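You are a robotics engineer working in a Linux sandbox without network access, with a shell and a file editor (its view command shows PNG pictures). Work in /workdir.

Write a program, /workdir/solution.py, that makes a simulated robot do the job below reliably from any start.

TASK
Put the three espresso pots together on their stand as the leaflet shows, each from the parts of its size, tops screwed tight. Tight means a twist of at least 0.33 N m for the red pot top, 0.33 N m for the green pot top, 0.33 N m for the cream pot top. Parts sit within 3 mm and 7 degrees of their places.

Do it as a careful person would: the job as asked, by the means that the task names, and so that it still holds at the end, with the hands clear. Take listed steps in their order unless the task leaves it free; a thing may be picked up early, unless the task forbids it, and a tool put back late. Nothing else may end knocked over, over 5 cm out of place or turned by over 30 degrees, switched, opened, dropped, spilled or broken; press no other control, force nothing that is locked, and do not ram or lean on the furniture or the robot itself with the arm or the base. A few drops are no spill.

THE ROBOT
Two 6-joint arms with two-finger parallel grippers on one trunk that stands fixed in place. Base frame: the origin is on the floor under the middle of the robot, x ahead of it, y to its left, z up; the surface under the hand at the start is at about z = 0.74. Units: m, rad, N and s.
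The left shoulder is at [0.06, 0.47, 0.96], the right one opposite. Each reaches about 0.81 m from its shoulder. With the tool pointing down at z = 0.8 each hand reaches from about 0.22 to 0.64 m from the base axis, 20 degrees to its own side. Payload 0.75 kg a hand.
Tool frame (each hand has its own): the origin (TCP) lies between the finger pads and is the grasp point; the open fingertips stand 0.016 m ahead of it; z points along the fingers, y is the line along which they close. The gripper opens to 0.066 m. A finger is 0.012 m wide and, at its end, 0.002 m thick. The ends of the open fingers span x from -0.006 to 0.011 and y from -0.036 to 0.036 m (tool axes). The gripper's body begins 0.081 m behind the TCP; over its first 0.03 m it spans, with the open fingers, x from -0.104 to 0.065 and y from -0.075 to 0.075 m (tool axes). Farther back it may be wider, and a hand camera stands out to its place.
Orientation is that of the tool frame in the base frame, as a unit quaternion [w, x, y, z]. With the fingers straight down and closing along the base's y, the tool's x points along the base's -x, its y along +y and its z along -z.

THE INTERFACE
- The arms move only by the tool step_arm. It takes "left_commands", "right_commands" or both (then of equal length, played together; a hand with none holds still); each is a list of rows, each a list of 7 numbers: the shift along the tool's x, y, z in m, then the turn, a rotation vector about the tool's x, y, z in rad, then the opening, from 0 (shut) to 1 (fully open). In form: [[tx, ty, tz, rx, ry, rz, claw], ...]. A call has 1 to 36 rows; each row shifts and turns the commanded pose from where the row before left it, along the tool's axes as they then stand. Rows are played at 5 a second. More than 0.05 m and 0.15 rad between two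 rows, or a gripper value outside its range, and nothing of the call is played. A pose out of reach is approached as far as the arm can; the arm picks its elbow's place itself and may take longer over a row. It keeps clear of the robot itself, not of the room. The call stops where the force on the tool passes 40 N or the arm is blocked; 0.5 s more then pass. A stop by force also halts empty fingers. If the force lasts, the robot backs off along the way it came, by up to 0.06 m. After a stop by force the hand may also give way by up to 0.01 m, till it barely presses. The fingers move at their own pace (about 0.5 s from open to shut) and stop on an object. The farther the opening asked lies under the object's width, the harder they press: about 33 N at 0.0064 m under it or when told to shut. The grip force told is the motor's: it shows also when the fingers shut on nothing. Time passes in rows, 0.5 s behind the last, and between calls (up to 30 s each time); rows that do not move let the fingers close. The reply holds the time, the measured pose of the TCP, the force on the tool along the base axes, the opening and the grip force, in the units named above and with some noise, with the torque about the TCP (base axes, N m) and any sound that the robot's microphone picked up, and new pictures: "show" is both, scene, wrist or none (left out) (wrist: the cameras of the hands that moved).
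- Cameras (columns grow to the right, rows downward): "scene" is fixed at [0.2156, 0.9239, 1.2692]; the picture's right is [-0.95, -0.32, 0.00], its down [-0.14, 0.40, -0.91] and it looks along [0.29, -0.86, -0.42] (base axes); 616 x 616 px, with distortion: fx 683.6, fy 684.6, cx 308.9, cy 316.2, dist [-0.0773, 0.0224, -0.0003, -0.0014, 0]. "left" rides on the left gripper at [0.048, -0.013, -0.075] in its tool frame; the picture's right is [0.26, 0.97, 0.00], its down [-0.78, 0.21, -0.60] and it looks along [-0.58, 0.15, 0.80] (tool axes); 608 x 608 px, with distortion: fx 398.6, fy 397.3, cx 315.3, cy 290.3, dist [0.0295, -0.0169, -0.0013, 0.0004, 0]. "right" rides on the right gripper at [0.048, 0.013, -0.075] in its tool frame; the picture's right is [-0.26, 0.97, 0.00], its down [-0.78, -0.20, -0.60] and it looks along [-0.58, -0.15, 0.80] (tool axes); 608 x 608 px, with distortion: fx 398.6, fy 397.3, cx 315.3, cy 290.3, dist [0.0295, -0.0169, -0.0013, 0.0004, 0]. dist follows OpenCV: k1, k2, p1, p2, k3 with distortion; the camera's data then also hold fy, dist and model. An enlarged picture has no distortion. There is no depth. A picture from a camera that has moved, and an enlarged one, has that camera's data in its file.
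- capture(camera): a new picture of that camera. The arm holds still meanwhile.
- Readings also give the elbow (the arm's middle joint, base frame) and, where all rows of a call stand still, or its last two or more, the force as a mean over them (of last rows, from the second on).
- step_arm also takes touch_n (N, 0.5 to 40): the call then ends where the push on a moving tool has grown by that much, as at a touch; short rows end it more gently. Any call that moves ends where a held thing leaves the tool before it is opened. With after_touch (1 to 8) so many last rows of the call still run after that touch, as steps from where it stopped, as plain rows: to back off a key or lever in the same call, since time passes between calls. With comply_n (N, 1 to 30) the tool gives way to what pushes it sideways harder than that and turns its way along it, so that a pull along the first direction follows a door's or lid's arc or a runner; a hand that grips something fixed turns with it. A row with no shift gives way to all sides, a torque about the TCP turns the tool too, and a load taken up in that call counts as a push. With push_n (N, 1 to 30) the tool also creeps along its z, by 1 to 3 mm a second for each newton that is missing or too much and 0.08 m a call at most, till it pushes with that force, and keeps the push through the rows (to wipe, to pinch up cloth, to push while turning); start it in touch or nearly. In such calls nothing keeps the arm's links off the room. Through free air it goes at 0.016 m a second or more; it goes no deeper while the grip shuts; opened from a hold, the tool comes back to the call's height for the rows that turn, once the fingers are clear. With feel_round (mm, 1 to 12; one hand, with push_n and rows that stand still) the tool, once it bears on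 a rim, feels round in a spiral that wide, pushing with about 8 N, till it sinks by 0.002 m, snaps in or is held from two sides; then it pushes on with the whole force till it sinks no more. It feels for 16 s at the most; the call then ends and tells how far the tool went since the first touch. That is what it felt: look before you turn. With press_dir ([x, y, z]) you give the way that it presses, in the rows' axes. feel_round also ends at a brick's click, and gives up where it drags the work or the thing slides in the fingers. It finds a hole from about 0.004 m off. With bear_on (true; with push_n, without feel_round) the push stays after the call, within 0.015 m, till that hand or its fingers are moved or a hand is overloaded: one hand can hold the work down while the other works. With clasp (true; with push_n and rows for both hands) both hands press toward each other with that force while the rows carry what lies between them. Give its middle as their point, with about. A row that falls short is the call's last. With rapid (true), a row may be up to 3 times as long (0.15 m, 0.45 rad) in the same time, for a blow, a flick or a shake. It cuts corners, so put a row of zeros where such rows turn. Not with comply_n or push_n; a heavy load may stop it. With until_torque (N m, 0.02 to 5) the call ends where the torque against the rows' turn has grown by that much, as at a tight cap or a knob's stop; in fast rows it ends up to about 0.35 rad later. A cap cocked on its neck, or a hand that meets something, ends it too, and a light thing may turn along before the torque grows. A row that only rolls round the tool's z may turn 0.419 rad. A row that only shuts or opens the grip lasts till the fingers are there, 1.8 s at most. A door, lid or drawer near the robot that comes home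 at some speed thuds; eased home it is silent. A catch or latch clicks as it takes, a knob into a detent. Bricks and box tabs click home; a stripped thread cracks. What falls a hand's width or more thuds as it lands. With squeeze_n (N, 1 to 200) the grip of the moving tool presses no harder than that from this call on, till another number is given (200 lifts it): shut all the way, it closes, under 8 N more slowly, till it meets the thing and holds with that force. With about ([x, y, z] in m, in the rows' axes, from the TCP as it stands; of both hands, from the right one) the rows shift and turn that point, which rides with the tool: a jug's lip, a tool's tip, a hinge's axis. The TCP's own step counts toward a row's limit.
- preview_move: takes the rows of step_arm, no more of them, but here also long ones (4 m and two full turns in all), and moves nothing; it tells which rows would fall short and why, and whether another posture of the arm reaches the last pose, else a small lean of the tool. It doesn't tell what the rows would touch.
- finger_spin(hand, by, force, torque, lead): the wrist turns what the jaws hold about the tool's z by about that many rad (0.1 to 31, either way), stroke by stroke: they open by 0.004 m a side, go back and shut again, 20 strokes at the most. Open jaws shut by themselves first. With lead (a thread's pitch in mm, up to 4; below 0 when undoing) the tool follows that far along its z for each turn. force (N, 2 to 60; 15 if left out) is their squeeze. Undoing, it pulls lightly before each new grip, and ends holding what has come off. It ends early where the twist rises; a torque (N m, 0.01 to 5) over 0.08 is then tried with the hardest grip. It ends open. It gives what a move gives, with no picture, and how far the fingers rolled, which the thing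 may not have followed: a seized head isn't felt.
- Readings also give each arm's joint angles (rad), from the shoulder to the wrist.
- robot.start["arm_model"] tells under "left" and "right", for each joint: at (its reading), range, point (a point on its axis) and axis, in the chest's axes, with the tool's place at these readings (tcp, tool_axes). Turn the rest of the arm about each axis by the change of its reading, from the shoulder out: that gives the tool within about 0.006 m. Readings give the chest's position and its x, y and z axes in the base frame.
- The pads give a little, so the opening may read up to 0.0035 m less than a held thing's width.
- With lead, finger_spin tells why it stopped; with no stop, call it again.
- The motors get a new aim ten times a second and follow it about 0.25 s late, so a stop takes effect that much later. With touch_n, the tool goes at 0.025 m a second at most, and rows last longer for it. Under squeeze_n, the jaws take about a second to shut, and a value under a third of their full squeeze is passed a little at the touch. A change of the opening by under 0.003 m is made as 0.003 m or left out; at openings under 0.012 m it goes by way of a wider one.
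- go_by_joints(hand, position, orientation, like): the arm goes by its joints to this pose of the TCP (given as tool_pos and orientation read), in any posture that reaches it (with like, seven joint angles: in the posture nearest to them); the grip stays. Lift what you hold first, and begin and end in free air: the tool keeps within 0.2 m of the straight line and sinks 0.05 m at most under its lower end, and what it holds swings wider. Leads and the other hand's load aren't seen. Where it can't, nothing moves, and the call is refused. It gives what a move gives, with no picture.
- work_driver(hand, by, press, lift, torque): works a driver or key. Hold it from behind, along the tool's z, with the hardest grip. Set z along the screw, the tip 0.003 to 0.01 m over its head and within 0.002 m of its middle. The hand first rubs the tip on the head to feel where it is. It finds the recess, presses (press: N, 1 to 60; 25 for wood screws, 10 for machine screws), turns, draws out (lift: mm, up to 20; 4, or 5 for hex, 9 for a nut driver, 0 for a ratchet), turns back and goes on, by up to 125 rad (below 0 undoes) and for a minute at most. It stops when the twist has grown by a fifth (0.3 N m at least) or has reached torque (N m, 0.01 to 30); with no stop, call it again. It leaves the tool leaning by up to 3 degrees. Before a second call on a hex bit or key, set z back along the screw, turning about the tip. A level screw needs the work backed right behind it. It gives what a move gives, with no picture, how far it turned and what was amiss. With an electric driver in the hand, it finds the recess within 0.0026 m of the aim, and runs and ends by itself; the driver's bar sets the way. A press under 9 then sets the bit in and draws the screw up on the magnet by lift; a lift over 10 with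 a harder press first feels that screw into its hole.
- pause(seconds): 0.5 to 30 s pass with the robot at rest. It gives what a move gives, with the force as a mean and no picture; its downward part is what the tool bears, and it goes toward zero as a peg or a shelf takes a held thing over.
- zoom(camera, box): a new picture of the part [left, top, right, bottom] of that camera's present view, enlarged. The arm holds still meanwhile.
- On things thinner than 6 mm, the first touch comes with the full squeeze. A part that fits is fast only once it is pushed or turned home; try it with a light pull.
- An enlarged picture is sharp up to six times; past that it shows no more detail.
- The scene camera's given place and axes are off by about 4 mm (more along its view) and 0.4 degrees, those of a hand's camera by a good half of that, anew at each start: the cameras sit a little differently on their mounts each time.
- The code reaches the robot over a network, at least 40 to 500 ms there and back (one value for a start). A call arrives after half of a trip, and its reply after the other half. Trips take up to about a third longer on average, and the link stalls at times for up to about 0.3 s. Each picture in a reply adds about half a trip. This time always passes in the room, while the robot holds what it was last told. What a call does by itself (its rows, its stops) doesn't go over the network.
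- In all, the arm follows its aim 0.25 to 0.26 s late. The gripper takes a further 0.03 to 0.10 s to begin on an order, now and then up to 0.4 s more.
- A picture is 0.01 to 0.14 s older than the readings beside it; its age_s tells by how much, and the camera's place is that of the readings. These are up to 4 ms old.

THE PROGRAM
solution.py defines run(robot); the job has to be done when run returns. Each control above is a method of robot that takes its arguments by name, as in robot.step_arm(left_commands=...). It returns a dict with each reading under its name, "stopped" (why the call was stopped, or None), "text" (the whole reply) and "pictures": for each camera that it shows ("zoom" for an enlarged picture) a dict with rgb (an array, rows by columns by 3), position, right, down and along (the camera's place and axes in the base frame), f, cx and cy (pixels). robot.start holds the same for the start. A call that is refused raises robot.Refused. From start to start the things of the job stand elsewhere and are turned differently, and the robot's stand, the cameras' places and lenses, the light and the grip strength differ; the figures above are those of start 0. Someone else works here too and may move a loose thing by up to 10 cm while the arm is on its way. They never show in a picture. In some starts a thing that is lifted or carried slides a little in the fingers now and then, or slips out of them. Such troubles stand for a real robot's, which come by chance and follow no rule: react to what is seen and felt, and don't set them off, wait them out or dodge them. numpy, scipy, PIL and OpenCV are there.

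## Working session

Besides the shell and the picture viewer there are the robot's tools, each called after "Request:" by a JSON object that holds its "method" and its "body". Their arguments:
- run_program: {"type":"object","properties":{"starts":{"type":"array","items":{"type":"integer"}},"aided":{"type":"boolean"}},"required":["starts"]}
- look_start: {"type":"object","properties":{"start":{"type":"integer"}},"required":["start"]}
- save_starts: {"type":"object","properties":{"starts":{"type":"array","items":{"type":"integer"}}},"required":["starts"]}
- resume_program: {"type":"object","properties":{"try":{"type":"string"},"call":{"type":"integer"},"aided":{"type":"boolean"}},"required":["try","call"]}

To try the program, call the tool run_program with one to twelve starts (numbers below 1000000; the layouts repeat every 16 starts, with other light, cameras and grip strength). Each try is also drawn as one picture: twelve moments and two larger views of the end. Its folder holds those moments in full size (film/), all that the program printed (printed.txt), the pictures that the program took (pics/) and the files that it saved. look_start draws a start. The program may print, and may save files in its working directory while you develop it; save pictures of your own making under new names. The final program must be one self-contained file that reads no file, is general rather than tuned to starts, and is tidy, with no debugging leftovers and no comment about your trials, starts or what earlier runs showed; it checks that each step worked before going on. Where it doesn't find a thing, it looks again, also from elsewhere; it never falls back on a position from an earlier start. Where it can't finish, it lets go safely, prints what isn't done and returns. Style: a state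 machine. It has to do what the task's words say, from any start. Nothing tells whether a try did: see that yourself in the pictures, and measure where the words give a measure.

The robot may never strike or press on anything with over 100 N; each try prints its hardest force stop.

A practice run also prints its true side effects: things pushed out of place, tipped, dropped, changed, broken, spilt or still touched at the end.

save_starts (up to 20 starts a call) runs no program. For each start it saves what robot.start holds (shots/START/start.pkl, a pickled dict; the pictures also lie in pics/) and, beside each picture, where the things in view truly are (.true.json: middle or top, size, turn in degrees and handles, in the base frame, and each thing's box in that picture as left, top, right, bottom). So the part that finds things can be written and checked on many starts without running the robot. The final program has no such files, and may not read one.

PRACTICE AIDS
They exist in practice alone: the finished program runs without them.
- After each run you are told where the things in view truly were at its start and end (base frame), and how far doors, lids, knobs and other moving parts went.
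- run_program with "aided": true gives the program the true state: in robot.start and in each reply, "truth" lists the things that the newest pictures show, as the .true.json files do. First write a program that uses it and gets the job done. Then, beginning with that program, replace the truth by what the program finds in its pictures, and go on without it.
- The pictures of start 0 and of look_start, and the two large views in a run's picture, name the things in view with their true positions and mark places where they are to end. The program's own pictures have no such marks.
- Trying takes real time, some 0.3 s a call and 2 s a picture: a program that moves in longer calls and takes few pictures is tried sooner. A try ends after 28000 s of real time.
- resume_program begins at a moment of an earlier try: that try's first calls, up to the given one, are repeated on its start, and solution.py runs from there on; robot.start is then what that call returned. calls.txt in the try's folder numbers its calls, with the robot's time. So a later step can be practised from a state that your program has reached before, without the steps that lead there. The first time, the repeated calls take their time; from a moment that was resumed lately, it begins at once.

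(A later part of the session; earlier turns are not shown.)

```bash
cd /workdir; cat src/70_job.py
```

```text
# ---------------------------------------------------------------- the job

def way_out(pose):
    """The way nearest to straight up along which open fingers leave what is between them."""
    return unit(np.array([0, 0, 1.0]) - pose[Z, Y] * pose[:3, Y])


class Job:
    """The state machine. Each state is a method that does one step, checks it, and names the next state."""

    PATIENCE = 10
    SIGHTINGS = [(0.33, 0, 0, 0), (0.25, 0.1, -1, 0), (0.22, 0.4, -2.2, 0), (0.22, 0.35, 0, 0.3), (0.22, 0.8, 0, 0),
                 (0.22, 0.35, 0, -0.3), (0.25, 0.1, 1, 0), (0.22, 0.4, 2.2, 0)]
    SURVEY = np.array([(0.32, 0.08), (0.32, 0.3), (0.32, 0.54), (0.48, 0.44), (0.48, 0.18), (0.62, 0.08), (0.62, 0.32),
                       (0.62, 0.56), (0.76, 0.44), (0.76, 0.2)])
    CORNERS = np.array([(0.255, -0.72), (0.86, 0.66)])
    THREAD_LEAD, THREAD_DEPTH, TIGHT, AMPLE_TURN = 2.5 * MM / (2 * np.pi), 5 * MM, 0.33, 18.5

    def __init__(self, robot):
        self.robot, self.room = robot, Room()
        self.hands = [Hand(robot, side) for side in ("left", "right")]
        self.steps = [self.room.parts[kind, size] for kind in STEPS for size in range(3)]
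        self.state, self.setbacks = "calibrate", 0
        self.hand, self.part, self.way = self.hands[0], None, None
        self.origin, self.station, self.sighted = None, None, None
        self.looks, self.mishaps, self.lowerings, self.nudges = 0, 0, 0, 0
        self.span, self.inside = 0.0, False

    def step(self):
        try:
            self.state = getattr(self, self.state)()
        except (Trouble, ValueError, self.robot.Refused) as trouble:
            self.note(f"In state {self.state}: {trouble}")
            self.state = {"recover": "finish", "finish": None}.get(self.state, "recover")

    # ------------------------------------------------------------ helpers

    def note(self, setback):
        """Tells of a setback, and remembers where the hand was, so that the next try differs."""
        print(setback)
        (self.part or self).setbacks += 1
        if self.part:
            self.part.failures.append(self.hand.pose())

    def doubt(self):
        """Marks an insert that lies uppermost in the pot for a new check."""
        for part in self.room.pot(self.part.size)[-1:]:
            part.suspect |= part.INSERT

    def park(self, hand):
        if not hand.parked:
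            hand.open_to(FULL_OPENING)
            hand.follow(self.room.path(hand, shift(0.3, -0.47 * hand.mirror, 1.03) @ tool_down(0)))
            hand.parked = True

    def travel(self, hand, pose):
        """Takes a hand through free air to a pose, with the other one out of its way."""
        self.park(self.hands[hand is self.hands[0]])
        self.hand, hand.parked = hand, False
        hand.follow(self.room.path(hand, pose), speed=0.65 if hand.load else 1, rest=1)

    def overlook(self, places, distance, aside=0.0):
        """Views from above of some places on the table, each by the hand on that side."""
        views = []
        for place in sorted(places, key=lambda place: (place[Y] < 0) != (self.hand.side == "right")):
            hand, target = self.hands[int(place[Y] < 0)], np.r_[place[:2], TABLE]
            pose = self.room.sighting(hand, target, distance, 0.6 * hand.heading_to(target) + aside * hand.mirror, -0.25)
            if pose is not None:
                hand.open_to(FULL_OPENING)
                self.travel(hand, pose)
                views.append(hand.look())
        return views

    def search(self, views, low, high):
        """Looks in the views for all parts that have no pose."""
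        for view in views:
            view.cover([apply(self.room.leaflet, Leaflet.CORNERS)])
        wanted = [part for part in self.room.parts.values() if part.pose is None and (part in self.steps or not self.part)]
        area = Area(np.maximum(low, self.CORNERS[0]), np.minimum(high, self.CORNERS[1]))
        Search(views, area).find(wanted, self.room.known())
        self.room.left_end = max([self.room.left_end] + [part.pose[Y, 3] + 0.13 for part in self.room.known()])

    def look_at(self, part):
        return self.hand.look(apply(part.pose, [0, 0, part.shape.height * 0.6]), part.shape.radius + 28 * MM)

    def overhead(self, hand, part, aside=0.0):
        """A tool pose for a steep look at a part; None if the hand has none."""
        middle = apply(part.pose, part.middle)
        return self.room.sighting(hand, middle, 0.28, hand.heading_to(middle) + aside * hand.mirror, -0.2)

    def examine(self, part, view):
        """Measures a loose part anew. False if it isn't there."""
        fit = examined(part, view, near(self.room.known(part), part.pose, 70 * MM))
        perched = part.lowest(fit.pose) > TABLE + 25 * MM and not part.placed
        least = part.LEAST + (0.05 if lying(fit.pose) else -0.1 if perched else -0.05)
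        found = fit.support > least and part.lowest(fit.pose) > TABLE - 7 * MM
        if found:
            part.pose = part.oriented(fit.pose, [view])
        return found

    def hiders(self, thing):
        return near(self.room.known(thing), thing.pose, 0.2)

    def move_pot(self, thing, pose):
        """Gives a new pose to one thing of the pot in work; the others go along."""
        move = pose @ inverse(thing.pose)
        for other in {thing, *self.room.pot(self.part.size)}:
            other.pose = move @ other.pose

    def measure_seat(self):
        """Measures what takes the part anew, if it is in view. A closed boiler is first found by its disc."""
        seat, pot = self.room.seat_of(self.part), self.room.pot(self.part.size)
        view, guide = self.look_at(seat), pot[-1] if isinstance(self.part, Top) else seat
        hiders = self.hiders(guide)
        for reach in (4 * MM, 12 * MM):
            fit = seat_fit(guide, view, hiders, reach)
            if fit.support > 0.33 and guide.genuine(fit.pose, view, hiders):
                self.move_pot(guide, fit.pose)
                break
        else:
            if fit.count >= 25:
                if isinstance(guide, Boiler):
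                    guide.suspect = self.mishaps > 0
                raise Trouble(f"the place of the {self.part.name} is not seen")
        if guide is not seat and (fit := seat_fit(seat, view, self.hiders(seat))).support > 0.28:
            self.move_pot(seat, fit.pose)
        self.range_seat(view, 1.0)

    def range_seat(self, view, share):
        """A basket has the least play in its place: its boiler's pose is corrected by this share of a finer fit."""
        if isinstance(self.part, Basket) and self.way.final:
            seat = self.room.seat_of(self.part)
            fit = ranged_fit(seat, view, self.hiders(seat))
            if fit.support > 0.33 and fit.count > 40:
                self.move_pot(seat, nudged(seat.pose, share * between(seat.pose, fit.pose)))

    def measure_load(self, least, change=0.0):
        """Measures how the part lies in the fingers, with at least this support; a small change is left out."""
        hand, part = self.hand, self.part
        part.pose = hand.pose() @ hand.load_pose
        if self.mishaps > 2:
            return
        view = self.look_at(part)
        fit = held_fit(part, view, hand.pose())
        if fit.support < least and self.mishaps < 2:
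            raise Trouble(f"the {part.name} is not seen well in the fingers")
        moved = length(apply(fit.pose, part.points()) - apply(part.pose, part.points())).mean()
        if fit.support >= least and moved > change:
            part.pose, hand.load_pose = fit.pose, inverse(hand.pose()) @ fit.pose
        if change:
            self.range_seat(view, 0.5)

    def confirms(self, fit, view):
        """Whether a fit at the part's place is the part. A basket's bare flange looks like a gasket, but lies lower."""
        part, seat = self.part, self.room.seat_of(self.part)
        if isinstance(part, Gasket):
            bare = seat_fit(seat, view, near(self.room.known(seat, part), seat.pose, 0.2), 6 * MM)
            rise = (fit.pose - self.room.place_of(part))[Z, 3] / MM
            if rise < -3 or fit.support + 0.05 * min(rise, 1) < bare.support - 0.11:
                return False
        return fit.support > part.LEAST - 0.05 and part.genuine(fit.pose, view, self.hiders(part))

    def entry(self):
        """The height over its place at which the held part is still free, and the fingertips are clear of the pot."""
        tips = apply(inverse(self.hand.load_pose), Fingers(self.hand.opening).ends())[:, Z].min()
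        return max(self.part.ENTRY * MM, 2 * MM - self.part.level - tips) if self.way.final else 4 * MM

    def delivery(self):
        """The tool pose that has the held part at its place."""
        place = self.way.place
        if self.way.final:
            place, spins = self.room.place_of(self.part), self.part.SPINS
            place = place @ turn(Z, spins[np.abs(wrapped(spins + yaw_of(place) - yaw_of(self.way.place))).argmin()])
        return place @ inverse(self.hand.load_pose)

    def easiest(self, nudges):
        """The hand and the move for a nudge, out of each hand's effort and move; the hand in work is favoured."""
        hand = min(self.hands, key=lambda hand: nudges[hand][0] + 1.5 * (hand is not self.hand))
        self.nudges += 1
        return hand, nudges[hand][1]

    def reach(self, pose, point, height, way=None):
        """Brings the open fingers down round something from a height, along the way out or against a given one."""
        hand, above = self.hand, shift(*height * (way_out(pose) if way is None else way)) @ pose
        hand.glide(above, speed=0.4)
        hand.settle(above, point, across=1 * MM, along=2.5 * MM, tries=5)
        hand.glide(pose, speed=0.15)
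        hand.settle(pose, point, across=1 * MM, along=0.8 * MM, tries=5)

    def shut(self, squeeze, opening=0.0):
        """Closes the fingers; a part that shifts between them as they close may stop the call."""
        try:
            self.hand.grip(opening, squeeze_n=squeeze)
        except Trouble:
            self.hand.grip(opening)

    def draw_in(self):
        """Draws the fingers together inside a top, and checks that they have come off its wall."""
        opening = max(self.span - 19 * MM, 14 * MM)
        for rest in (1, 8):
            self.hand.grip(opening, rest)
            if self.hand.opening < opening + 6 * MM:
                return
        raise Trouble(f"the fingers are caught in the {self.part.name}")

    def let_go(self):
        """Frees the fingers from what they are round or in, and lifts them off it."""
        hand = self.hand
        hand.load = None
        if self.inside:
            self.draw_in()
        else:
            hand.grip(max(hand.opening + 9 * MM, 13 * MM))
        hand.withdraw(30 * MM * way_out(hand.pose()), speed=0.3)
        self.inside = False

    def holds(self):
        return self.hand.opening > max(1.5 * MM, 0.5 * self.part.width)

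    # ------------------------------------------------------------ getting to know the room

    def calibrate(self):
        """Finds the stand, and learns from sightings of it how the arms and cameras truly sit."""
        for hand in self.hands:
            hand.synchronise()
            self.park(hand)
            hand.find_mount(self.robot.capture(camera=hand.side)["pictures"][hand.side])
        middle, picture = np.array([0.5, 0, TABLE]), self.robot.capture(camera="scene")["pictures"]["scene"]
        fit = find_stand(View(picture, camera_pose(picture)), middle)
        fit = fit or next(filter(None, (find_stand(view, middle) for view in self.overlook([(0.5, 0.1), (0.5, -0.1)], 0.42))), None)
        if fit is None:
            raise Trouble("the stand is not seen")
        calibration = Calibration(self.hands, shift(*fit.pose[:2, 3], TABLE) @ turn(Z, yaw_of(fit.pose)))
        for hand, (distance, lean, roll, side) in itertools.product(self.hands, self.SIGHTINGS):
            target = calibration.stand[:3, 3]
            pose = self.room.sighting(hand, target, distance, hand.heading_to(target), lean, turn(X, side) @ turn(Z, roll))
            if pose is not None:
                self.travel(hand, pose)
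                view = hand.look()
                start = slid(Stand(), calibration.stand, [view], 0.03 if hand.sightings else 0.06)[0]
                fit = Fit(Stand(), start, [0.02] * 3 + [0.06] * 3, [view], np.array([10, 7, 5, 3, 2, 1.5]) * MM)
                if fit.support > 0.45:
                    calibration.add(view, fit)
                    calibration.solve()
        if min(len(hand.sightings) for hand in self.hands) < 4:
            raise Trouble("the stand was not seen from enough sides")
        self.room.set_stand(calibration.stand)
        return "survey"

    def survey(self):
        """Looks over the whole table for the leaflet and the loose parts; again from elsewhere if one is missing.

        A part that has slipped and lies nowhere on the table may have fallen into its place.
        """
        room = self.room
        before = {part: part.pose for part in self.steps if not part.placed}
        for part in before:
            part.pose = None
        for offset, distance, aside in (((0, 0), 0.42, 0), ((0.03, 0.05), 0.36, 0.7)):
            views = self.overlook([*(self.SURVEY + offset), *((self.SURVEY + offset) * [1, -1])], distance, aside)
            room.leaflet = find_leaflet(views, room.stand) if room.leaflet is None else room.leaflet
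            if room.leaflet is not None:
                self.search(views, *self.CORNERS)
                room.bare = room.bare or bare_spots(views)
                if all(part.pose is not None for part in self.steps):
                    break
            views.clear()
        for part, pose in before.items():
            part.pose = pose if part.pose is None else part.pose
        if room.leaflet is None:
            raise Trouble("the leaflet is not seen")
        for size in range(3):
            cup, basket = room.parts[Cup, size], room.parts[Basket, size]
            if cup.pose is None and basket.pose is not None and not basket.placed and not lying(basket.pose):
                cup.pose = shift(*basket.pose[:2, 3], BOARD) if basket.pose[Z, 3] > TABLE + 5 * MM else None
        if self.part and self.part.pose is None and self.part.lost_at is not None:
            self.part.pose = room.place_of(self.part)
            return "verify"
        return "choose"

    def locate(self):
        """Looks for a part round the spot where it was last. One that was lost at its place may sit there after all."""
        part, place = self.part, self.room.place_of(self.part)
        part.lost_at, part.pose = apply(part.pose, part.middle), None
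        at_home = length((part.lost_at - place[:3, 3])[:2]) < 35 * MM and self.looks < 3
        offsets = np.array([(-0.06, 0), (0.03, 0.07), (0.03, -0.07)]) @ turn(Z, part.setbacks)[:2, :2]
        views = [] if at_home and not self.looks else self.overlook(part.lost_at[:2] + offsets, 0.33)
< truncated lines 290-391 >
... pose over the grasp from which the camera sees the part."""
        part, hand, pose = self.part, self.way.hand, self.part.pose @ self.way.grasp
        hand.open_to(part.width + 14 * MM)
        return self.room.vantage(hand, shift(*part.over() * way_out(pose)) @ pose, part, part)

    def approach(self):
        """Measures the part from close by with the hand turned as it will take it; or from above, if that view is poor."""
        if self.unsighted():
            return "sight"
        part, hand, pose, steep = self.part, self.way.hand, self.close_vantage(), None
        if unit((pose @ hand.mount)[:3, 3] - apply(part.pose, part.middle))[Z] < 0.45 or part.setbacks % 2:
            steep = self.overhead(hand, part)
        self.travel(hand, pose if steep is None else steep)
        if not self.examine(part, self.look_at(part)):
            self.note(f"The {part.name} is not where it was.")
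            return "locate"
        part.pose, self.looks = part.levelled(part.pose), self.looks + 1
        self.way = self.room.route(self.hands if self.looks < 3 else [hand], part)
        if self.way.cost == np.inf:
            raise Trouble(f"no hand can take the {part.name}")
        turned = steep is None and length(between(pose, part.pose @ self.way.grasp)[3:]) > 0.4
        if self.unsighted() or self.looks < 4 and (self.way.hand is not hand or turned):
            return "approach"
        return "take" if steep is None else "align"

    def align(self):
        """Corrects a measure from above by a look with the hand turned as it will take the part."""
        part = self.part
        self.travel(self.hand, self.close_vantage())
        fit = flat_fit(part, self.look_at(part), near(self.room.known(part), part.pose, 70 * MM))
        if fit.support < 0.15:
            self.note(f"The {part.name} is no longer seen.")
            return "locate"
        part.pose = part.levelled(fit.pose) if fit.support > 0.3 else part.pose
        return "take"

    def take(self):
        """Grips the part, checks its width, and lifts it."""
        part, hand = self.part, self.hand
        self.reach(part.pose @ self.way.grasp, Fingers.TIP, part.over())
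        self.shut(part.SQUEEZE)
        if not self.holds() or not -3.5 * MM < hand.opening - part.width < part.SLACK * MM:
            raise Trouble(f"the fingers did not close on the {part.name} as they should")
        if part.HOLD:
            self.shut(part.HOLD)
        pads = Fingers.TIP - [0, 0, part.bite]
        hand.load, hand.load_pose = part, inverse(hand.pose()) @ part.pose
        self.origin, self.mishaps = part.pose, 0
        hand.load_pose[Y, 3] -= apply(hand.load_pose @ self.way.grasp, pads)[Y]
        lifts = np.array([shift(z=height * MM) for height in (20, 35, 50, 65, 80)])
        gaps = self.room.clearance(apply(lifts @ hand.pose(), hand.points()), [part])
        hand.withdraw(lifts[np.argmax(gaps >= min(8 * MM, gaps.max())), :3, 3], speed=0.3)
        return "carry"

    def carry(self):
        """Brings the part over its place, and measures both from there."""
        part, hand, room = self.part, self.hand, self.room
        pose = shift(z=part.hover()) @ self.delivery()
        seat, measuring = room.seat_of(part), self.way.final and not self.sighted
        others = [other for other in room.pot(part.size) if other is not seat]
        self.travel(hand, room.vantage(hand, pose, part, seat, others) if measuring else shift(z=20 * MM) @ pose)
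        if not self.holds():
            raise Trouble(f"the {part.name} has slipped out")
        self.measure_load(part.CLEAR - 0.13)
        if measuring:
            self.measure_seat()
        self.lowerings = 0
        return "lower"

    def lower(self):
        """Lines the part up, lowers it as far as the fingers allow, and lets go; or lifts it again if it is held up."""
        part, hand, final = self.part, self.hand, self.way.final
        heights = max(part.hover(), self.entry() + 5 * MM), self.entry() + 3 * MM
        hand.glide(*(shift(z=height) @ self.delivery() for height in heights), speed=0.3, rest=1)
        self.measure_load(0.25, 1 * MM)
        nearer = unit(((hand.pose() @ hand.mount) - part.pose)[:3, 3] * [1, 1, 0]) * part.AIMS[self.lowerings] * MM
        pose, point = shift(*nearer) @ self.delivery(), apply(hand.load_pose, [0, 0, part.nose * final])
        spare = 0.5 * MM if part.INSERT and final else 1 * MM
        above = shift(z=self.entry() + spare + self.lowerings * 0.7 * MM) @ pose
        ready = hand.settle(above, point, along=2 * spare + 0.8 * MM, tries=12, sag=part.SAG * MM)
        if not (part.INSERT and final):
            ready = hand.sink(shift(z=1 * MM if part.TIPPY else -1 * MM) @ pose, point)
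        self.lowerings += 1
        if not ready and self.lowerings < len(part.AIMS):
            return "lower"
        part.pose = pose @ hand.load_pose
        self.let_go()
        self.station, self.looks = hand.pose(), 0
        return "verify" if final else "choose"

    def verify(self):
        """Checks that the part sits in its place. A look that leaves doubt is followed by one from above."""
        part, hand, room = self.part, self.hand, self.room
        place, self.looks = room.place_of(part), self.looks + 1
        part.pose = shift(*place[:3, 3]) @ turn(Z, yaw_of(part.pose))
        steep = self.overhead(hand, part, 0.5 * (self.looks - 1)) if self.station is None or self.looks > 1 else None
        station = shift(z=-15 * MM) @ (hand.pose() if self.station is None else self.station)
        self.travel(hand, room.vantage(hand, station, part, part, room.pot(part.size)) if steep is None else steep)
        view = self.look_at(part)
        fit = placed_fit(part, view, self.hiders(part))
        if part.hooked(fit.pose, place) and fit.support > (0.45 if steep is None else 0.3) and self.nudges < 4:
            part.pose = fit.pose
            return "unhook"
        if not self.confirms(fit, view):
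            self.note(f"The {part.name} is not seen in its place.")
            if self.looks == 1:
                return "verify"
            self.doubt()
            return "locate"
        part.pose = part.oriented(fit.pose, [view])
        base = room.parts[Boiler, part.size] if isinstance(part, Disc) else room.seat_of(part)
        borne = base.genuine(base.pose, view, self.hiders(base))
        if steep is not None and (fit := seat_fit(base, view, self.hiders(base), 6 * MM)).support > 0.38:
            part.pose = shift(*(base.pose - fit.pose)[:3, 3]) @ part.pose
        if borne and part.sits(place, lenient=self.nudges > 2):
            part.pose = place if part.INSERT else shift(z=(place - part.pose)[Z, 3]) @ part.levelled(part.pose)
            part.placed = True
            print(f"The {part.name} is in its place.")
            return "choose"
        if borne and part.nearly_sits(place) and self.nudges < 4:
            return "centre"
        if part.INSERT and self.looks == 1:
            return "verify"
        self.note(f"The {part.name} does not sit well.")
        self.doubt()
        return "choose"

    def centre(self):
        """Nudges an insert home by a light pinch of the boiler's neck; behind its middle, where that is too wide."""
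        part, boiler = self.part, self.room.parts[Boiler, self.part.size]
        miss, radius, room_to_spare = (part.pose - boiler.pose)[:2, 3], boiler.width / 2, FULL_OPENING / 2 - 1.5 * MM
        way = unit(part.pose[:2, Z] if tilt_of(part.pose) > 2 * DEG and length(miss) < 3 * MM else miss)
        half = min(room_to_spare - length(miss) / 2, radius)
        back = np.sqrt(radius ** 2 - half ** 2) + 7.5 * MM if half < radius else 0
        aside = unit(miss) * max(0, half + length(miss) - room_to_spare)
        hand, pose = self.easiest({hand: self.room.pinch(hand, boiler, way, back) for hand in self.hands})
        hand.open_to(FULL_OPENING)
        self.travel(hand, shift(z=35 * MM) @ pose)
        self.reach(shift(*aside) @ pose, Fingers.TIP, 18 * MM)
        hand.settle(pose, Fingers.TIP, across=1 * MM, along=1.2 * MM, tries=4)
        self.shut(6, 2 * half - 2.5 * MM if back else 0)
        self.let_go()
        self.station, self.looks = hand.pose(), 0
        return "verify"

    def unhook(self):
        """Tips a hooked basket upright by a sweep of the shut fingers toward its raised side, so that it drops home."""
        basket, boiler = self.part, self.room.seat_of(self.part)
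        way = -unit(basket.pose[:3, Z] * [1, 1, 0])
        hand, pose = self.easiest({hand: self.room.sweep(hand, basket, way) for hand in self.hands})
        stroke = (boiler.pose[:3, 3] - basket.rim(basket.pose)) @ way + boiler.width / 2 - 8 * MM
        hand.open_to(0)
        self.travel(hand, shift(z=35 * MM) @ pose)
        self.reach(pose, Fingers.TIP, 16 * MM)
        hand.glide(shift(*stroke * way) @ pose, speed=0.05, rest=1)
        hand.glide(pose, speed=0.2)
        self.let_go()
        hand.open_to(FULL_OPENING)
        self.station, self.looks = None, 0
        return "verify"

    # ------------------------------------------------------------ screwing a top

    def enter(self):
        """Puts the fingers into the top, and spreads them to feel its width."""
        top = self.part
        self.way = self.room.strokes(self.hands, top)
        if self.way.cost == np.inf:
            raise Trouble(f"no hand can turn the {top.name}")
        hand, hub = self.way.hand, top.hub(self.way.lean)
        hand.open_to(max(top.span - 20 * MM, 15 * MM))
        self.travel(hand, self.room.vantage(hand, shift(z=25 * MM) @ top.spread(self.way, 1), top, top))
        if not self.examine(top, self.look_at(top)):
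            self.note(f"The {top.name} is not seen on its boiler.")
            top.placed, self.looks = False, 0
            return "locate"
        top.pose, top.drift = top.levelled(top.pose), 0.0
        top.turned, top.push = min(top.turned, self.AMPLE_TURN - 2.5), min(top.push, 20)
        self.inside, self.span = True, top.span
        self.reach(top.spread(self.way, 1), hub, 25 * MM)
        hand.grip(top.span + 2 * MM, rest=2, squeeze_n=200)
        self.span = hand.opening - np.clip(0.47 * (top.span + 2 * MM - hand.opening), 0, 3 * MM)
        return "stroke"

    def stroke(self):
        """Turns the top by one stroke and feels the twist. The push lets the boiler slip on the stand only when it is tight."""
        top, hand, way = self.part, self.hand, self.way
        hub, poses, ahead = top.hub(way.lean), top.spread(way, np.linspace(1, -1, 9)), turn(Z, way.heading)[:3, X]
        offsets = np.array([shift(*share * top.drift * ahead) for share in np.linspace(0.4, 1, 9)])
        arc, pressed = hand.joints(poses), hand.joints(offsets @ poses)
        hand.press(arc[0], hub, (0, 0, 4, 8), self.span - 2 * MM)
        hand.press(pressed[0], hub, (12, top.push), self.span + 3 * MM)
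        strain = hand.force
        hand.follow(pressed, speed=0.6, rest=1, point=hub, push=top.push)
        miss, strain = hand.miss(poses[-1], hub)[:3], max(strain, hand.force)
        if miss[Z] < -10 * MM:
            raise Trouble(f"the fingers have lost the {top.name}")
        top.twists.append(hand.twist)
        hand.press(arc[-1], hub, (8, 0), self.span - 2 * MM)
        self.draw_in()
        if top.turned * self.THREAD_LEAD < self.THREAD_DEPTH:
            top.pose = shift(z=-2 * way.half * self.THREAD_LEAD) @ top.pose
        top.turned += 2 * way.half
        if (top.rises()[-3:] > self.TIGHT + 0.03).sum() >= 2 or top.turned > self.AMPLE_TURN + 3 * (way.lean < 0.4):
            return "leave"
        top.drift = np.clip(top.drift + 0.6 * miss @ ahead, -8 * MM, 8 * MM)
        if top.turned > 8 and top.push < 21 or top.turned > 13.5 and strain < 31:
            top.push = min(top.push + 3, 31)
        elif strain > 37:
            top.push -= 2
        hand.follow(np.vstack([hand.q, arc[::-1]]), rest=1)
        hand.settle(top.spread(way, 1), hub, across=1 * MM, along=2 * MM, tries=2)
        return "stroke"

    def leave(self):
        """Takes the fingers out, and checks that the top has gone down its thread and is tight."""
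        top, hand = self.part, self.hand
        self.let_go()
        self.travel(hand, self.room.vantage(hand, shift(z=-15 * MM) @ hand.pose(), top, top))
        if not self.examine(top, self.look_at(top)):
            raise Trouble(f"the {top.name} is not seen")
        depth = self.room.place_of(top)[Z, 3] - top.pose[Z, 3]
        twist = top.rises()[-8:].max()
        top.pose = top.levelled(top.pose)
        top.tight = depth > 3 * MM and (twist > self.TIGHT or top.turned > self.AMPLE_TURN)
        print(f"The {top.name} has gone down by {depth / MM:.1f} mm, and a twist of {twist:.2f} N m was felt.")
        if not top.tight:
            self.note(f"The {top.name} is not tight yet.")
            top.setbacks, top.placed = top.setbacks + 2, depth > 0.5 * MM
            top.turned, top.twists = max(depth, 0) / self.THREAD_LEAD, []
        return "choose"

    # ------------------------------------------------------------ setbacks, and the end

    def recover(self):
        """Frees the hand after a setback, keeping hold of a part if it still can go on with it."""
        hand, part, lately = self.hand, self.part, self.hand.lately
        hand.read(self.robot.pause(seconds=1))
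        hand.synchronise()
        if part and length((hand.pose() - self.room.seats[part.size].pose)[:2, 3]) < 0.11:
            self.doubt()
        if hand.load and self.holds() and self.mishaps < 4:
            hand.withdraw([0, 0, 20 * MM])
            self.mishaps += 1
            if self.mishaps > 1:
                self.way, hand.load_pose = self.way._replace(place=self.origin, final=False), inverse(self.way.grasp)
            elif self.way.final and not hand.margin(hand.joints(self.delivery())) > 0:
                part.pose, grasp = self.origin, inverse(hand.load_pose)
                self.way = self.way._replace(place=self.room.putting(hand, part, self.way.place, grasp, part.SPINS)[1])
            return "carry"
        if hand.load and not self.holds():
            part.pose, hand.load, self.looks = hand.pose(lately) @ hand.load_pose, None, 0
            hand.withdraw([0, 0, 30 * MM])
            return "locate"
        if part is None:
            return "finish" if self.setbacks > 2 else "calibrate" if self.room.stand is None else "survey"
        self.let_go()
        return "choose"

    def finish(self):
        """Takes the hands clear, and tells what is not done."""
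        for part in self.steps:
            if not part.done():
                print(f"Not done: the {part.name} is not {'tight' if part.placed else 'in its place'}.")
        for hand in sorted(self.hands, key=lambda hand: hand is not self.hand):
            if hand is not self.hand or not self.inside:
                self.park(hand)


def run(robot):
    job = Job(robot)
    while job.state:
        job.step()
```

```bash
cd /workdir; cat src/45_search.py; cat runs/060_start113/printed.txt; ls runs/060_start113
```

```text
# ---------------------------------------------------------------- searching the table

class Plan:
    """A view redrawn as seen from straight above, where every level circle is a circle again.

    Its clutter tells how much there is round each point of edges that run in all directions.
    """

    SIZE, STEP = 512, 1.25 * MM
    WAVES = 2 * np.pi * (np.fft.fftfreq(SIZE, STEP)[None] + 1j * np.fft.fftfreq(SIZE, STEP)[:, None])
    WAVE_NUMBERS = np.linspace(0, np.abs(WAVES).max(), 2000)
    WAVE_INDEX = np.searchsorted(WAVE_NUMBERS, np.abs(WAVES[:, :SIZE // 2 + 1]) * 0.9999)

    def __init__(self, view, middle=None):
        self.eye = view.eye
        if middle is None:
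            middle = view.eye + view.pose[:3, 2] * 0.85 * (TABLE - view.eye[2]) / view.pose[2, 2]
        self.corner = np.array(middle[:2]) - self.STEP * self.SIZE / 2
        x, y = np.meshgrid(*(self.corner[:, None] + self.STEP * np.arange(self.SIZE)))
        pixels = view.project(np.stack([x, y, 0 * x + TABLE], -1))
        picture = view.sample(pixels)
        self.shown = cv2.erode(view.shows(pixels).astype(np.uint8), np.ones((5, 5)))
        slope = cv2.Sobel(picture, -1, 1, 0) + 1j * cv2.Sobel(picture, -1, 0, 1)
        field = (slope ** 2).mean(2) * self.shown
        contrast = np.sqrt(np.abs(field)) + 1e-6
        faint = 4 * np.median(contrast[self.shown > 0]) + 8 if self.shown.any() else 1
        edges = (field / contrast ** 2 * np.tanh(contrast / faint)).astype(np.complex64)
        blur = np.exp(-0.5 * (0.8 * MM * np.abs(self.WAVES)) ** 2 - 2j * np.angle(self.WAVES))
        self.spectrum = fft.rfft2(-fft.ifft2(fft.fft2(edges) * blur).real.astype(np.float32))
        total, real, imaginary = (cv2.GaussianBlur(layer.copy(), (0, 0), 11 * MM / self.STEP)
                                  for layer in (np.abs(edges), edges.real, edges.imag))
        self.clutter = total - np.hypot(real, imaginary)

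    def onto(self, area, picture, height):
        """A picture in this plan's pixels, carried over to the area's grid for things at a height."""
        gain = (self.eye[2] - TABLE) / (self.eye[2] - height)
        start = (self.eye[:2] + (area.corner - self.eye[:2]) * gain - self.corner) / self.STEP
        matrix = np.c_[np.eye(2) * gain * area.STEP / self.STEP, start]
        return cv2.warpAffine(picture, matrix, area.size, flags=cv2.INTER_LINEAR | cv2.WARP_INVERSE_MAP)

    def circles(self, area, radius, height):
        """How well a level circle is seen round each point of the area, from 0 to 1."""
        radius = radius * (self.eye[2] - TABLE) / (self.eye[2] - height)
        ring = special.jv(2, self.WAVE_NUMBERS * radius).astype(np.float32)[self.WAVE_INDEX]
        return self.onto(area, fft.irfft2(self.spectrum * ring), height)


class Area:
    """A grid on a part of the table."""

    STEP = 1.5 * MM

    def __init__(self, low, high):
        self.corner = np.array(low[:2], float)
        self.size = tuple(((high[:2] - self.corner) / self.STEP).astype(int).tolist())

    def clear(self, score, parts):
        """Wipes out the score where these parts are."""
        for part in parts:
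            place = (apply(part.pose, part.middle)[:2] - self.corner) / self.STEP
            cv2.circle(score, place.astype(int).tolist(), int((part.shape.radius + 8 * MM) / self.STEP), 0, -1)
        return score

    def peaks(self, score, count, apart=15 * MM):
        """The places of the highest peaks, each with its index into the score."""
        width = 2 * int(apart / self.STEP) + 1
        rows, columns = np.nonzero((score == cv2.dilate(score, np.ones((width, width)))) & (score > 0.02))
        order = np.argsort(-score[rows, columns])[:count]
        return [(self.corner + self.STEP * np.array([c, r]), (r, c)) for r, c in zip(rows[order], columns[order])]


def find_stand(view, middle):
    """The fit of the stand, searched by its three rings round a point of the table; None if it isn't seen."""
    plan, area = Plan(view, middle), Area(middle - 0.3, middle + 0.3)
    rings = [sum(plan.circles(area, ring.radius - inset, TABLE + Stand.DECK + Ring.TOP - MM) for inset in (0, Ring.WALL))
             for ring in Stand.RINGS]
    rings = [cv2.GaussianBlur(np.maximum(ring, 0) ** 0.5, (0, 0), 1.0) for ring in rings]
    yaws = np.arange(0, 360, 2) * DEG
    best, best_yaw = np.zeros((2,) + rings[0].shape, np.float32)
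    for yaw in yaws:
        seats = Stand.SEATS[:, :2] @ turn(Z, yaw)[:2, :2].T / area.STEP
        score = sum(cv2.warpAffine(ring, np.c_[np.eye(2), -seat], area.size) for ring, seat in zip(rings, seats))
        best_yaw[score > best] = yaw
        best = np.maximum(best, score)
    fits = [Fit(Stand(), shift(*place, TABLE) @ turn(Z, best_yaw[index]), [0.01, 0.01, 0.003, 0.005, 0.005, 0.05], [view],
                np.array([6, 5, 4, 3, 3]) * MM) for place, index in area.peaks(best, 4, 5 * MM)]
    return max((fit for fit in fits if fit.support > 0.3), key=lambda fit: fit.support, default=None)


def best_views(part, pose, views, count):
    """The views that show most of the part, from the nearest."""
    points = apply(pose, part.shape.rings[:60:5, :3])
    shown = [view.shows(view.project(points)).mean() for view in views]
    worth = [share ** 2 * view.scale(pose[:3, 3]) * unit(view.eye - pose[:3, 3])[2] for share, view in zip(shown, views)]
    return [views[k] for k in np.argsort(worth)[::-1][:count] if shown[k] > 0.25]


def spun(part, pose, view, reach, hiders=()):
    """The pose slid, and turned about the part's axis, to where the view shows the part best."""
    spins = np.arange(-2, 2) * np.pi / 20 if part.shape.faceted[1] else [0]
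    return max((slid(part.shape, pose @ turn(Z, spin), [view], reach, hiders) for spin in spins), key=lambda s: s[1])[0]


def loose_fit(part, poses, view, reach, hiders):
    """The best fit of a part within reach of any of these poses."""
    return surest(Fit(part.shape, spun(part, pose, view, reach, hiders), [0.005, 0.005, 0.004, 0.08, 0.08, 0.3], [view],
                      FINE, hiders) for pose in poses)


def toppled_finds(part, middle, view, reach, hiders=(), turns=36):
    """Poses and merits, the best first, of a part that lies on the table where the view shows a point."""
    finds, ray = [], middle - view.eye
    for resting in part.restings():
        place = view.eye + ray * (TABLE + apply(resting, part.middle)[Z] - view.eye[Z]) / ray[Z]
        poses = shift(*place[:2], TABLE + MM) @ turn(Z, np.arange(turns) * 2 * np.pi / turns) @ resting
        finds += [slid(part.shape, pose, [view], reach, hiders) for pose in poses]
    finds = [(pose, merit * (1 + part.likeness(part.colours(pose, view)))) for pose, merit in finds]
    return sorted(finds, key=lambda find: -find[1])


def toppled_fit(part, middle, view, hiders):
    """The best fit of a part that lies on its side round a point."""
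    poses = [pose for reach in (8, 14, 24) for pose, _ in toppled_finds(part, middle, view, reach * MM, hiders)[:12]]
    fit = loose_fit(part, poses, view, 4 * MM, hiders)
    for _ in range(2):
        pivot = shift(*apply(fit.pose, part.middle))
        closer = 0.03 * (view.eye - pivot[:3, 3])
        moves = [turn(axis, angle) for axis in (X, Y, Z) for angle in (-0.09, 0.09)] + [shift(*closer), shift(*-closer)]
        fit = surest([fit, loose_fit(part, pivot @ np.array(moves) @ inverse(pivot) @ fit.pose, view, 4 * MM, hiders)])
    return fit


def tumbled_fit(part, place, levels, view, reach, hiders):
    """The best fit of a part that rests at any slant on one of these levels, round a place."""
    poses = [shift(*place, level - part.lowest(slant)) @ slant for level in levels for slant in part.slants()]
    finds = sorted((slid(part.shape, pose, [view], reach) for pose in poses), key=lambda find: -find[1])
    return loose_fit(part, [pose for pose, _ in finds[:8]], view, 4 * MM, hiders)


def judged(part, pose, views, hiders=(), reach=7 * MM):
    """The part's pose near this one, and by how much the views bear it out more than a find needs."""
    views = best_views(part, pose, views, 3)
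    fits = [Fit(part.shape, spun(part, pose, view, reach, hiders), [0.006, 0.006, 0.004, 0.08, 0.08, 0.3], [view],
                np.array([4, 3, 2, 1.5]) * MM, hiders) for view in views]
    if not fits:
        return pose, -1.0
    likeness = part.likeness([colour for fit, view in zip(fits, views) for colour in part.colours(fit.pose, view)])
    hits = np.array([fit.support * (fit.count + 10) for fit in fits])
    support = hits.sum() / (sum(fit.count for fit in fits) + 10 * len(fits))
    return fits[hits.argmax()].pose, support * likeness - part.LEAST - 0.07 * lying(pose)


def leant(part, pose, angle=12 * DEG, ways=6, aside=0.0):
    """The pose tipped each way about the part's rim, as when it stands on an edge."""
    pivots = pose @ shift(z=part.shape.rims[0][1] * MM) @ turn(Z, np.arange(ways) * 2 * np.pi / ways)
    return pivots @ shift(aside) @ turn(Y, angle) @ inverse(pivots) @ pose


def near(parts, pose, distance=0.12):
    return [part for part in parts if length(part.pose[:2, 3] - pose[:2, 3]) < distance]


class Search:
    """A search for parts in some views of an area."""

    def __init__(self, views, area):
        self.views, self.area, self.plans = views, area, [Plan(view) for view in views]

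    def pooled(self, scores, height):
        shown = sum(plan.onto(self.area, plan.shown, height) for plan in self.plans)
        return np.sqrt(sum(np.maximum(score, 0) ** 2 for score in scores) / (1 + shown))

    def judge(self, part, poses, known):
        return sorted((judged(part, pose, self.views, near(known, pose)) for pose in poses), key=lambda find: -find[1])

    def standing(self, part, known):
        """Finds at the places where the part's rims seem to show."""
        rims = [(radius * MM * (0.97 if part.shape.is_faceted(z * MM) else 1), z * MM) for radius, z, *_ in part.shape.rims[:2]]
        levels = TABLE + np.array(part.LIFTS) * MM
        scores = np.array([self.pooled((sum(plan.circles(self.area, radius, level + z) for radius, z in rims)
                                        for plan in self.plans), level + rims[0][1]) for level in levels])
        score = self.area.clear(scores.max(0), [other for other in known if not part.nests(other)])
        finds = self.judge(part, [shift(*place, levels[scores[:, row, column].argmax()])
                                  for place, (row, column) in self.area.peaks(score, 16)], known)
        doubtful = [pose for pose, merit in finds[:2] if part.shape.faceted[1] and -0.15 < merit and finds[0][1] < 0.25]
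        return finds + [find for pose in doubtful for find in self.judge(part, leant(part, pose), known)]

    def toppled(self, part, known):
        """Finds of the part, not upright, at the places where something is unaccounted for."""
        level, leads = TABLE + 20 * MM, []
        score = self.area.clear(self.pooled((plan.onto(self.area, plan.clutter, level) for plan in self.plans), level), known)
        for place, _ in self.area.peaks(score, 16, 20 * MM) if part.TOPPLED else ():
            views = best_views(part, shift(*place, TABLE), self.views, 2)
            firsts = [toppled_finds(part, np.r_[place, level], view, 20 * MM, turns=24)[0] for view in views]
            leads += [(merit, apply(pose, part.middle), view) for (pose, merit), view in zip(firsts, views)]
        leads = sorted(leads, key=lambda lead: -lead[0])[:10]
        poses = [toppled_fit(part, middle, view, near(known, shift(*middle))).pose for _, middle, view in leads]
        return self.judge(part, poses, known)

    def tumbled(self, part, known):
        """Finds of the part at any slant, also on and against other things, round where it was lost."""
        finds = []
        for offset in sorted(itertools.product((-0.055, 0, 0.055), repeat=2), key=length) if part.lost_at is not None else ():
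            place = part.lost_at[:2] + offset
            hosts = near(known, shift(*place), 75 * MM)
            tops = {round(host.rim(host.pose)[Z] / 0.02) * 0.02 - 5 * MM for host in hosts}
            levels = [BOARD] + sorted(top for top in tops if top > BOARD + 15 * MM)[-2:]
            for view in best_views(part, shift(*place, levels[-1]), self.views, 2):
                pose, merit = judged(part, tumbled_fit(part, place, levels, view, 30 * MM, hosts).pose, self.views, hosts)
                unstable = tilt_of(pose) > 115 * DEG and part.lowest(pose) > BOARD + 15 * MM
                if not unstable and all(part.overlies(pose, other) for other in known if part.clashes(pose, other)):
                    finds.append((pose, merit))
            if any(merit > 0.15 for _, merit in finds):
                break
        return finds

    def find(self, wanted, known):
        """Gives a pose to each wanted part that is seen, the surest first."""
        wanted, known = list(wanted), list(known)
        for method in (self.standing, self.toppled, self.tumbled):
            finds = [(merit, part, pose) for part in wanted for pose, merit in method(part, known)]
            for merit, part, pose in sorted(finds, key=lambda find: -find[0]):
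                free = method == self.tumbled or not any(part.clashes(pose, other) for other in known)
                if merit > 0 and part in wanted and free:
                    part.pose = part.oriented(part.levelled(pose), best_views(part, pose, self.views, 3))
                    wanted.remove(part)
                    known.append(part)


def find_leaflet(views, stand):
    """The leaflet's pose behind the stand; None if it isn't seen."""
    poses = shift(0.71, stand[1, 3], TABLE) @ turn(Z, np.arange(-20, 21, 4) * DEG)
    start = max((slid(Leaflet(), pose, views, 0.13) for pose in poses), key=lambda s: s[1])[0]
    fit = Fit(Leaflet(), start, [0.02, 0.02, 0.002, 0.005, 0.005, 0.1], views, np.array([10, 7, 5, 3, 2]) * MM)
    return fit.pose if fit.support > 0.42 else None


def redness(view, points):
    """How red the view is at those of the points that it shows."""
    pixels = view.project(points)
    colours = view.sample(pixels)[view.shows(pixels)] + 1
    return np.log(colours[:, 0] / colours[:, 1])


def bare_spots(views):
    """Places on the bare table, which is greener than the boards on it; the easiest to reach first."""
    places = np.array(sorted(itertools.product(np.arange(0.31, 0.66, 0.02), np.arange(-0.5, 0.51, 0.02), [TABLE]),
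                             key=lambda place: abs(place[Y]) + 0.5 * abs(place[X] - 0.4)))
    limits = {hand: 0.08 + np.percentile(np.hstack([redness(view, places) for view in views if view.hand is hand]), 15)
              for hand in {view.hand for view in views}}
    patch = np.vstack([ring_edge(radius * MM, 0, count=radius)[:, :3] for radius in (6, 14, 22, 30, 38, 46)])
    found = []
    for place in places:
        steepest = sorted(views, key=lambda view: length(view.eye[:2] - place[:2]))[:6]
        greens = [redness(view, place + patch) < limits[view.hand] for view in steepest]
        shares = [green.mean() for green in greens if len(green) > 0.9 * len(patch)]
        found += [shift(*place)] if shares and min(shares) > 0.97 else []
    return found


# ---------------------------------------------------------------- close looks

def examined(part, view, hiders=()):
    """The best fit of a loose part round where it is thought to be."""
    fits = [loose_fit(part, [shift(z=rise * MM) @ part.pose for rise in (0, -5, 5, 10)], view, 14 * MM, hiders)]
    if lying(part.pose) and part.TOPPLED:
        fits.append(toppled_fit(part, apply(part.pose, part.middle), view, hiders))
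    elif fits[0].support < 0.7:
        fits.append(loose_fit(part, leant(part, part.levelled(fits[0].pose)), view, 14 * MM, hiders))
    return surest(fits)


def held_fit(part, view, tool):
    """The best fit of a part in the fingers, where it may have slid, swung or tipped."""
    shape, axes = part.held_shape, tool[:3, :3]
    fit = surest(Fit(shape, part.pose, part.PLAY, [view], reaches, axes=axes) for reaches in (FINE[2:], np.r_[3 * MM, FINE]))
    upward, count = part.pose[:3, Z] @ axes, fit.count
    pads = tool @ shift(*Fingers.TIP) @ shift(z=-part.bite) @ turn(Y, np.arctan2(upward[X], upward[Z]))

    def worth(fit):
        return fit.support * min(1, fit.count / (0.9 * count + 1))

    def best(poses):
        return max((Fit(shape, pose, [0.002, 0.001, 0.002, 0.1, 0.1, 0.1], [view], FINE[1:], axes=axes) for pose in poses), key=worth)

    if fit.support < part.CLEAR:
        moves = [shift(x * MM) @ turn(Y, swing * DEG) @ turn(X, tip * DEG)
                 for x, swing, tip in itertools.product((-3, 0, 3), range(-30, 31, 10), part.TIPS)]
        finds = sorted((slid(shape, pose, [view], 8 * MM, axes=axes) for pose in pads @ np.array(moves) @ inverse(pads) @ part.pose),
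                       key=lambda find: -find[1])
        others = [fit, best(pose for pose, _ in finds[:12])]
        moves = [nudged(np.eye(4), way * step) for step in np.diag([0.002, 0.001, 0.002, 0.05, 0.05, 0.1]) for way in (-2, -1, 1, 2)]
        for other in others[:]:
            for _ in range(3):
                better = best(pads @ np.array(moves) @ inverse(pads) @ other.pose)
                if worth(better) < worth(other) + 0.02:
                    break
                others.append(other := better)
        other = max(others, key=worth)
        fit = other if worth(other) > max(fit.support + 0.03, part.CLEAR - 0.2) else fit
    if not part.shape.faceted[1]:
        fit.pose = fit.pose @ turn(Z, -yaw_of(inverse(part.pose) @ fit.pose))
    return fit


def seat_fit(seat, view, hiders, reach=4 * MM):
    """The fit of something that stands firm and level, and is known to a few millimetres. It may have been turned."""
    fits = []
    for spin in np.arange(-3, 3) * np.pi / 30 if seat.shape.faceted[1] else [0]:
        pose = seat.pose @ turn(Z, spin)
        fits += [Fit(seat.shape, pose, [0.005, 0.005, 0.0005, 0.002, 0.002, 0.05], [view], FINE[1:], hiders, start)
                 for start in (pose, slid(seat.shape, pose, [view], reach, hiders)[0])]
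    return surest(fits)


def ranged_fit(part, view, hiders):
    """The fit of a level part whose distance is told by its size in the picture, more than by its known height."""
    ray = unit(part.rim(part.pose) - view.eye)
    return surest(Fit(part.shape, part.pose, [0.003, 0.003, 0.0015, 0.002, 0.002, 0.02], [view], FINE[2:], hiders,
                      shift(*ray * farther * MM) @ part.pose) for farther in (-3, -1.5, 0, 1.5, 3))


def flat_fit(part, view, hiders):
    """The fit of a part that is known to a few millimetres, in a view too flat to tell its distance."""
    ray = unit(apply(part.pose, part.middle) - view.eye)
    across = unit(np.cross(ray, [0, 0, 1]))
    axes = np.c_[across, np.cross(ray, across), ray]
    return surest(Fit(part.shape, part.pose, [0.003, 0.003, 0.001, 0.02, 0.02, 0.02], [view], FINE, hiders, start, axes)
                  for start in (part.pose, slid(part.shape, part.pose, [view], 5 * MM, hiders, axes)[0]))


def placed_fit(part, view, hiders):
    """The fit of a part that was put in its place: level, unless it clearly rides on an edge or lies astray."""
    level = seat_fit(Body(part.shape, spun(part, part.pose, view, 3 * MM, hiders)), view, hiders)
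    rides = [spun(part, pose, view, 5 * MM, hiders) for pose in leant(part, shift(z=2 * MM) @ part.pose, 5 * DEG)]
    hooks = sorted((slid(part.shape, pose, [view], 5 * MM, hiders) for tilt in part.HOOKS
                    for pose in leant(part, shift(z=9.7 * MM) @ part.pose, tilt * DEG, 24, 5.5 * MM)), key=lambda find: -find[1])
    free = surest(Fit(part.shape, start, [0.004, 0.004, 0.002, 0.06, 0.06, 0.2], [view], FINE[1:], hiders)
                  for start in [level.pose] + rides + [pose for pose, _ in hooks[:8]])
    fit = level if level.support > 0.88 * free.support else free
    astray = examined(part, view, hiders) if fit.support < part.CLEAR else fit
    return astray if astray.support * min(1, astray.count / (0.7 * fit.count + 1)) > fit.support + 0.08 else fit
calls.txt
ck0000_calibrate.pkl
ck0036_survey.pkl
ck0118_choose.pkl
ck0118_survey.pkl
ck0200_verify.pkl
ck0202_verify.pkl
ck0204_locate.pkl
ck0211_verify.pkl
ck0213_locate.pkl
ck0219_choose.pkl
ck0219_end.pkl
dev.txt
film
film.png
fits.pkl
lag.jsonl
log.jsonl
p0003_left.pkl
p0006_right.pkl
p0009_left.pkl
p0011_left.pkl
p0013_left.pkl
p0015_left.pkl
p0017_left.pkl
p0019_left.pkl
p0021_left.pkl
p0024_right.pkl
p0026_right.pkl
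p0028_right.pkl
p0030_right.pkl
p0032_right.pkl
p0034_right.pkl
p0036_right.pkl
p0038_right.pkl
p0040_right.pkl
p0042_right.pkl
p0044_right.pkl
p0046_right.pkl
p0048_right.pkl
p0050_right.pkl
p0052_right.pkl
p0054_right.pkl
p0056_right.pkl
p0059_left.pkl
p0061_left.pkl
p0063_left.pkl
p0065_left.pkl
p0067_left.pkl
p0069_left.pkl
p0071_left.pkl
p0073_left.pkl
p0075_left.pkl
p0077_left.pkl
p0079_left.pkl
p0081_left.pkl
p0083_left.pkl
p0085_left.pkl
p0087_left.pkl
p0089_left.pkl
p0091_left.pkl
p0093_left.pkl
p0095_left.pkl
p0097_left.pkl
p0100_right.pkl
p0102_right.pkl
p0104_right.pkl
p0106_right.pkl
p0108_right.pkl
p0110_right.pkl
p0112_right.pkl
p0114_right.pkl
p0116_right.pkl
p0118_right.pkl
p0120_right.pkl
p0122_right.pkl
p0124_right.pkl
p0126_right.pkl
p0128_right.pkl
p0130_right.pkl
p0132_right.pkl
p0134_right.pkl
p0136_right.pkl
p0138_right.pkl
p0141_left.pkl
p0143_left.pkl
p0145_left.pkl
p0147_left.pkl
p0149_left.pkl
p0151_left.pkl
p0153_left.pkl
p0155_left.pkl
p0157_left.pkl
p0159_left.pkl
p0161_left.pkl
p0163_left.pkl
p0165_left.pkl
p0167_left.pkl
p0169_left.pkl
p0171_left.pkl
p0173_left.pkl
p0175_left.pkl
p0177_left.pkl
p0179_left.pkl
p0182_right.pkl
p0184_right.pkl
p0186_right.pkl
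p0188_right.pkl
p0190_right.pkl
p0192_right.pkl
p0194_right.pkl
p0196_right.pkl
p0198_right.pkl
p0200_right.pkl
p0202_right.pkl
p0204_right.pkl
p0206_right.pkl
p0209_left.pkl
p0211_left.pkl
p0213_left.pkl
p0215_left.pkl
p0217_left.pkl
p0219_left.pkl
pics
printed.txt
solution.py
```

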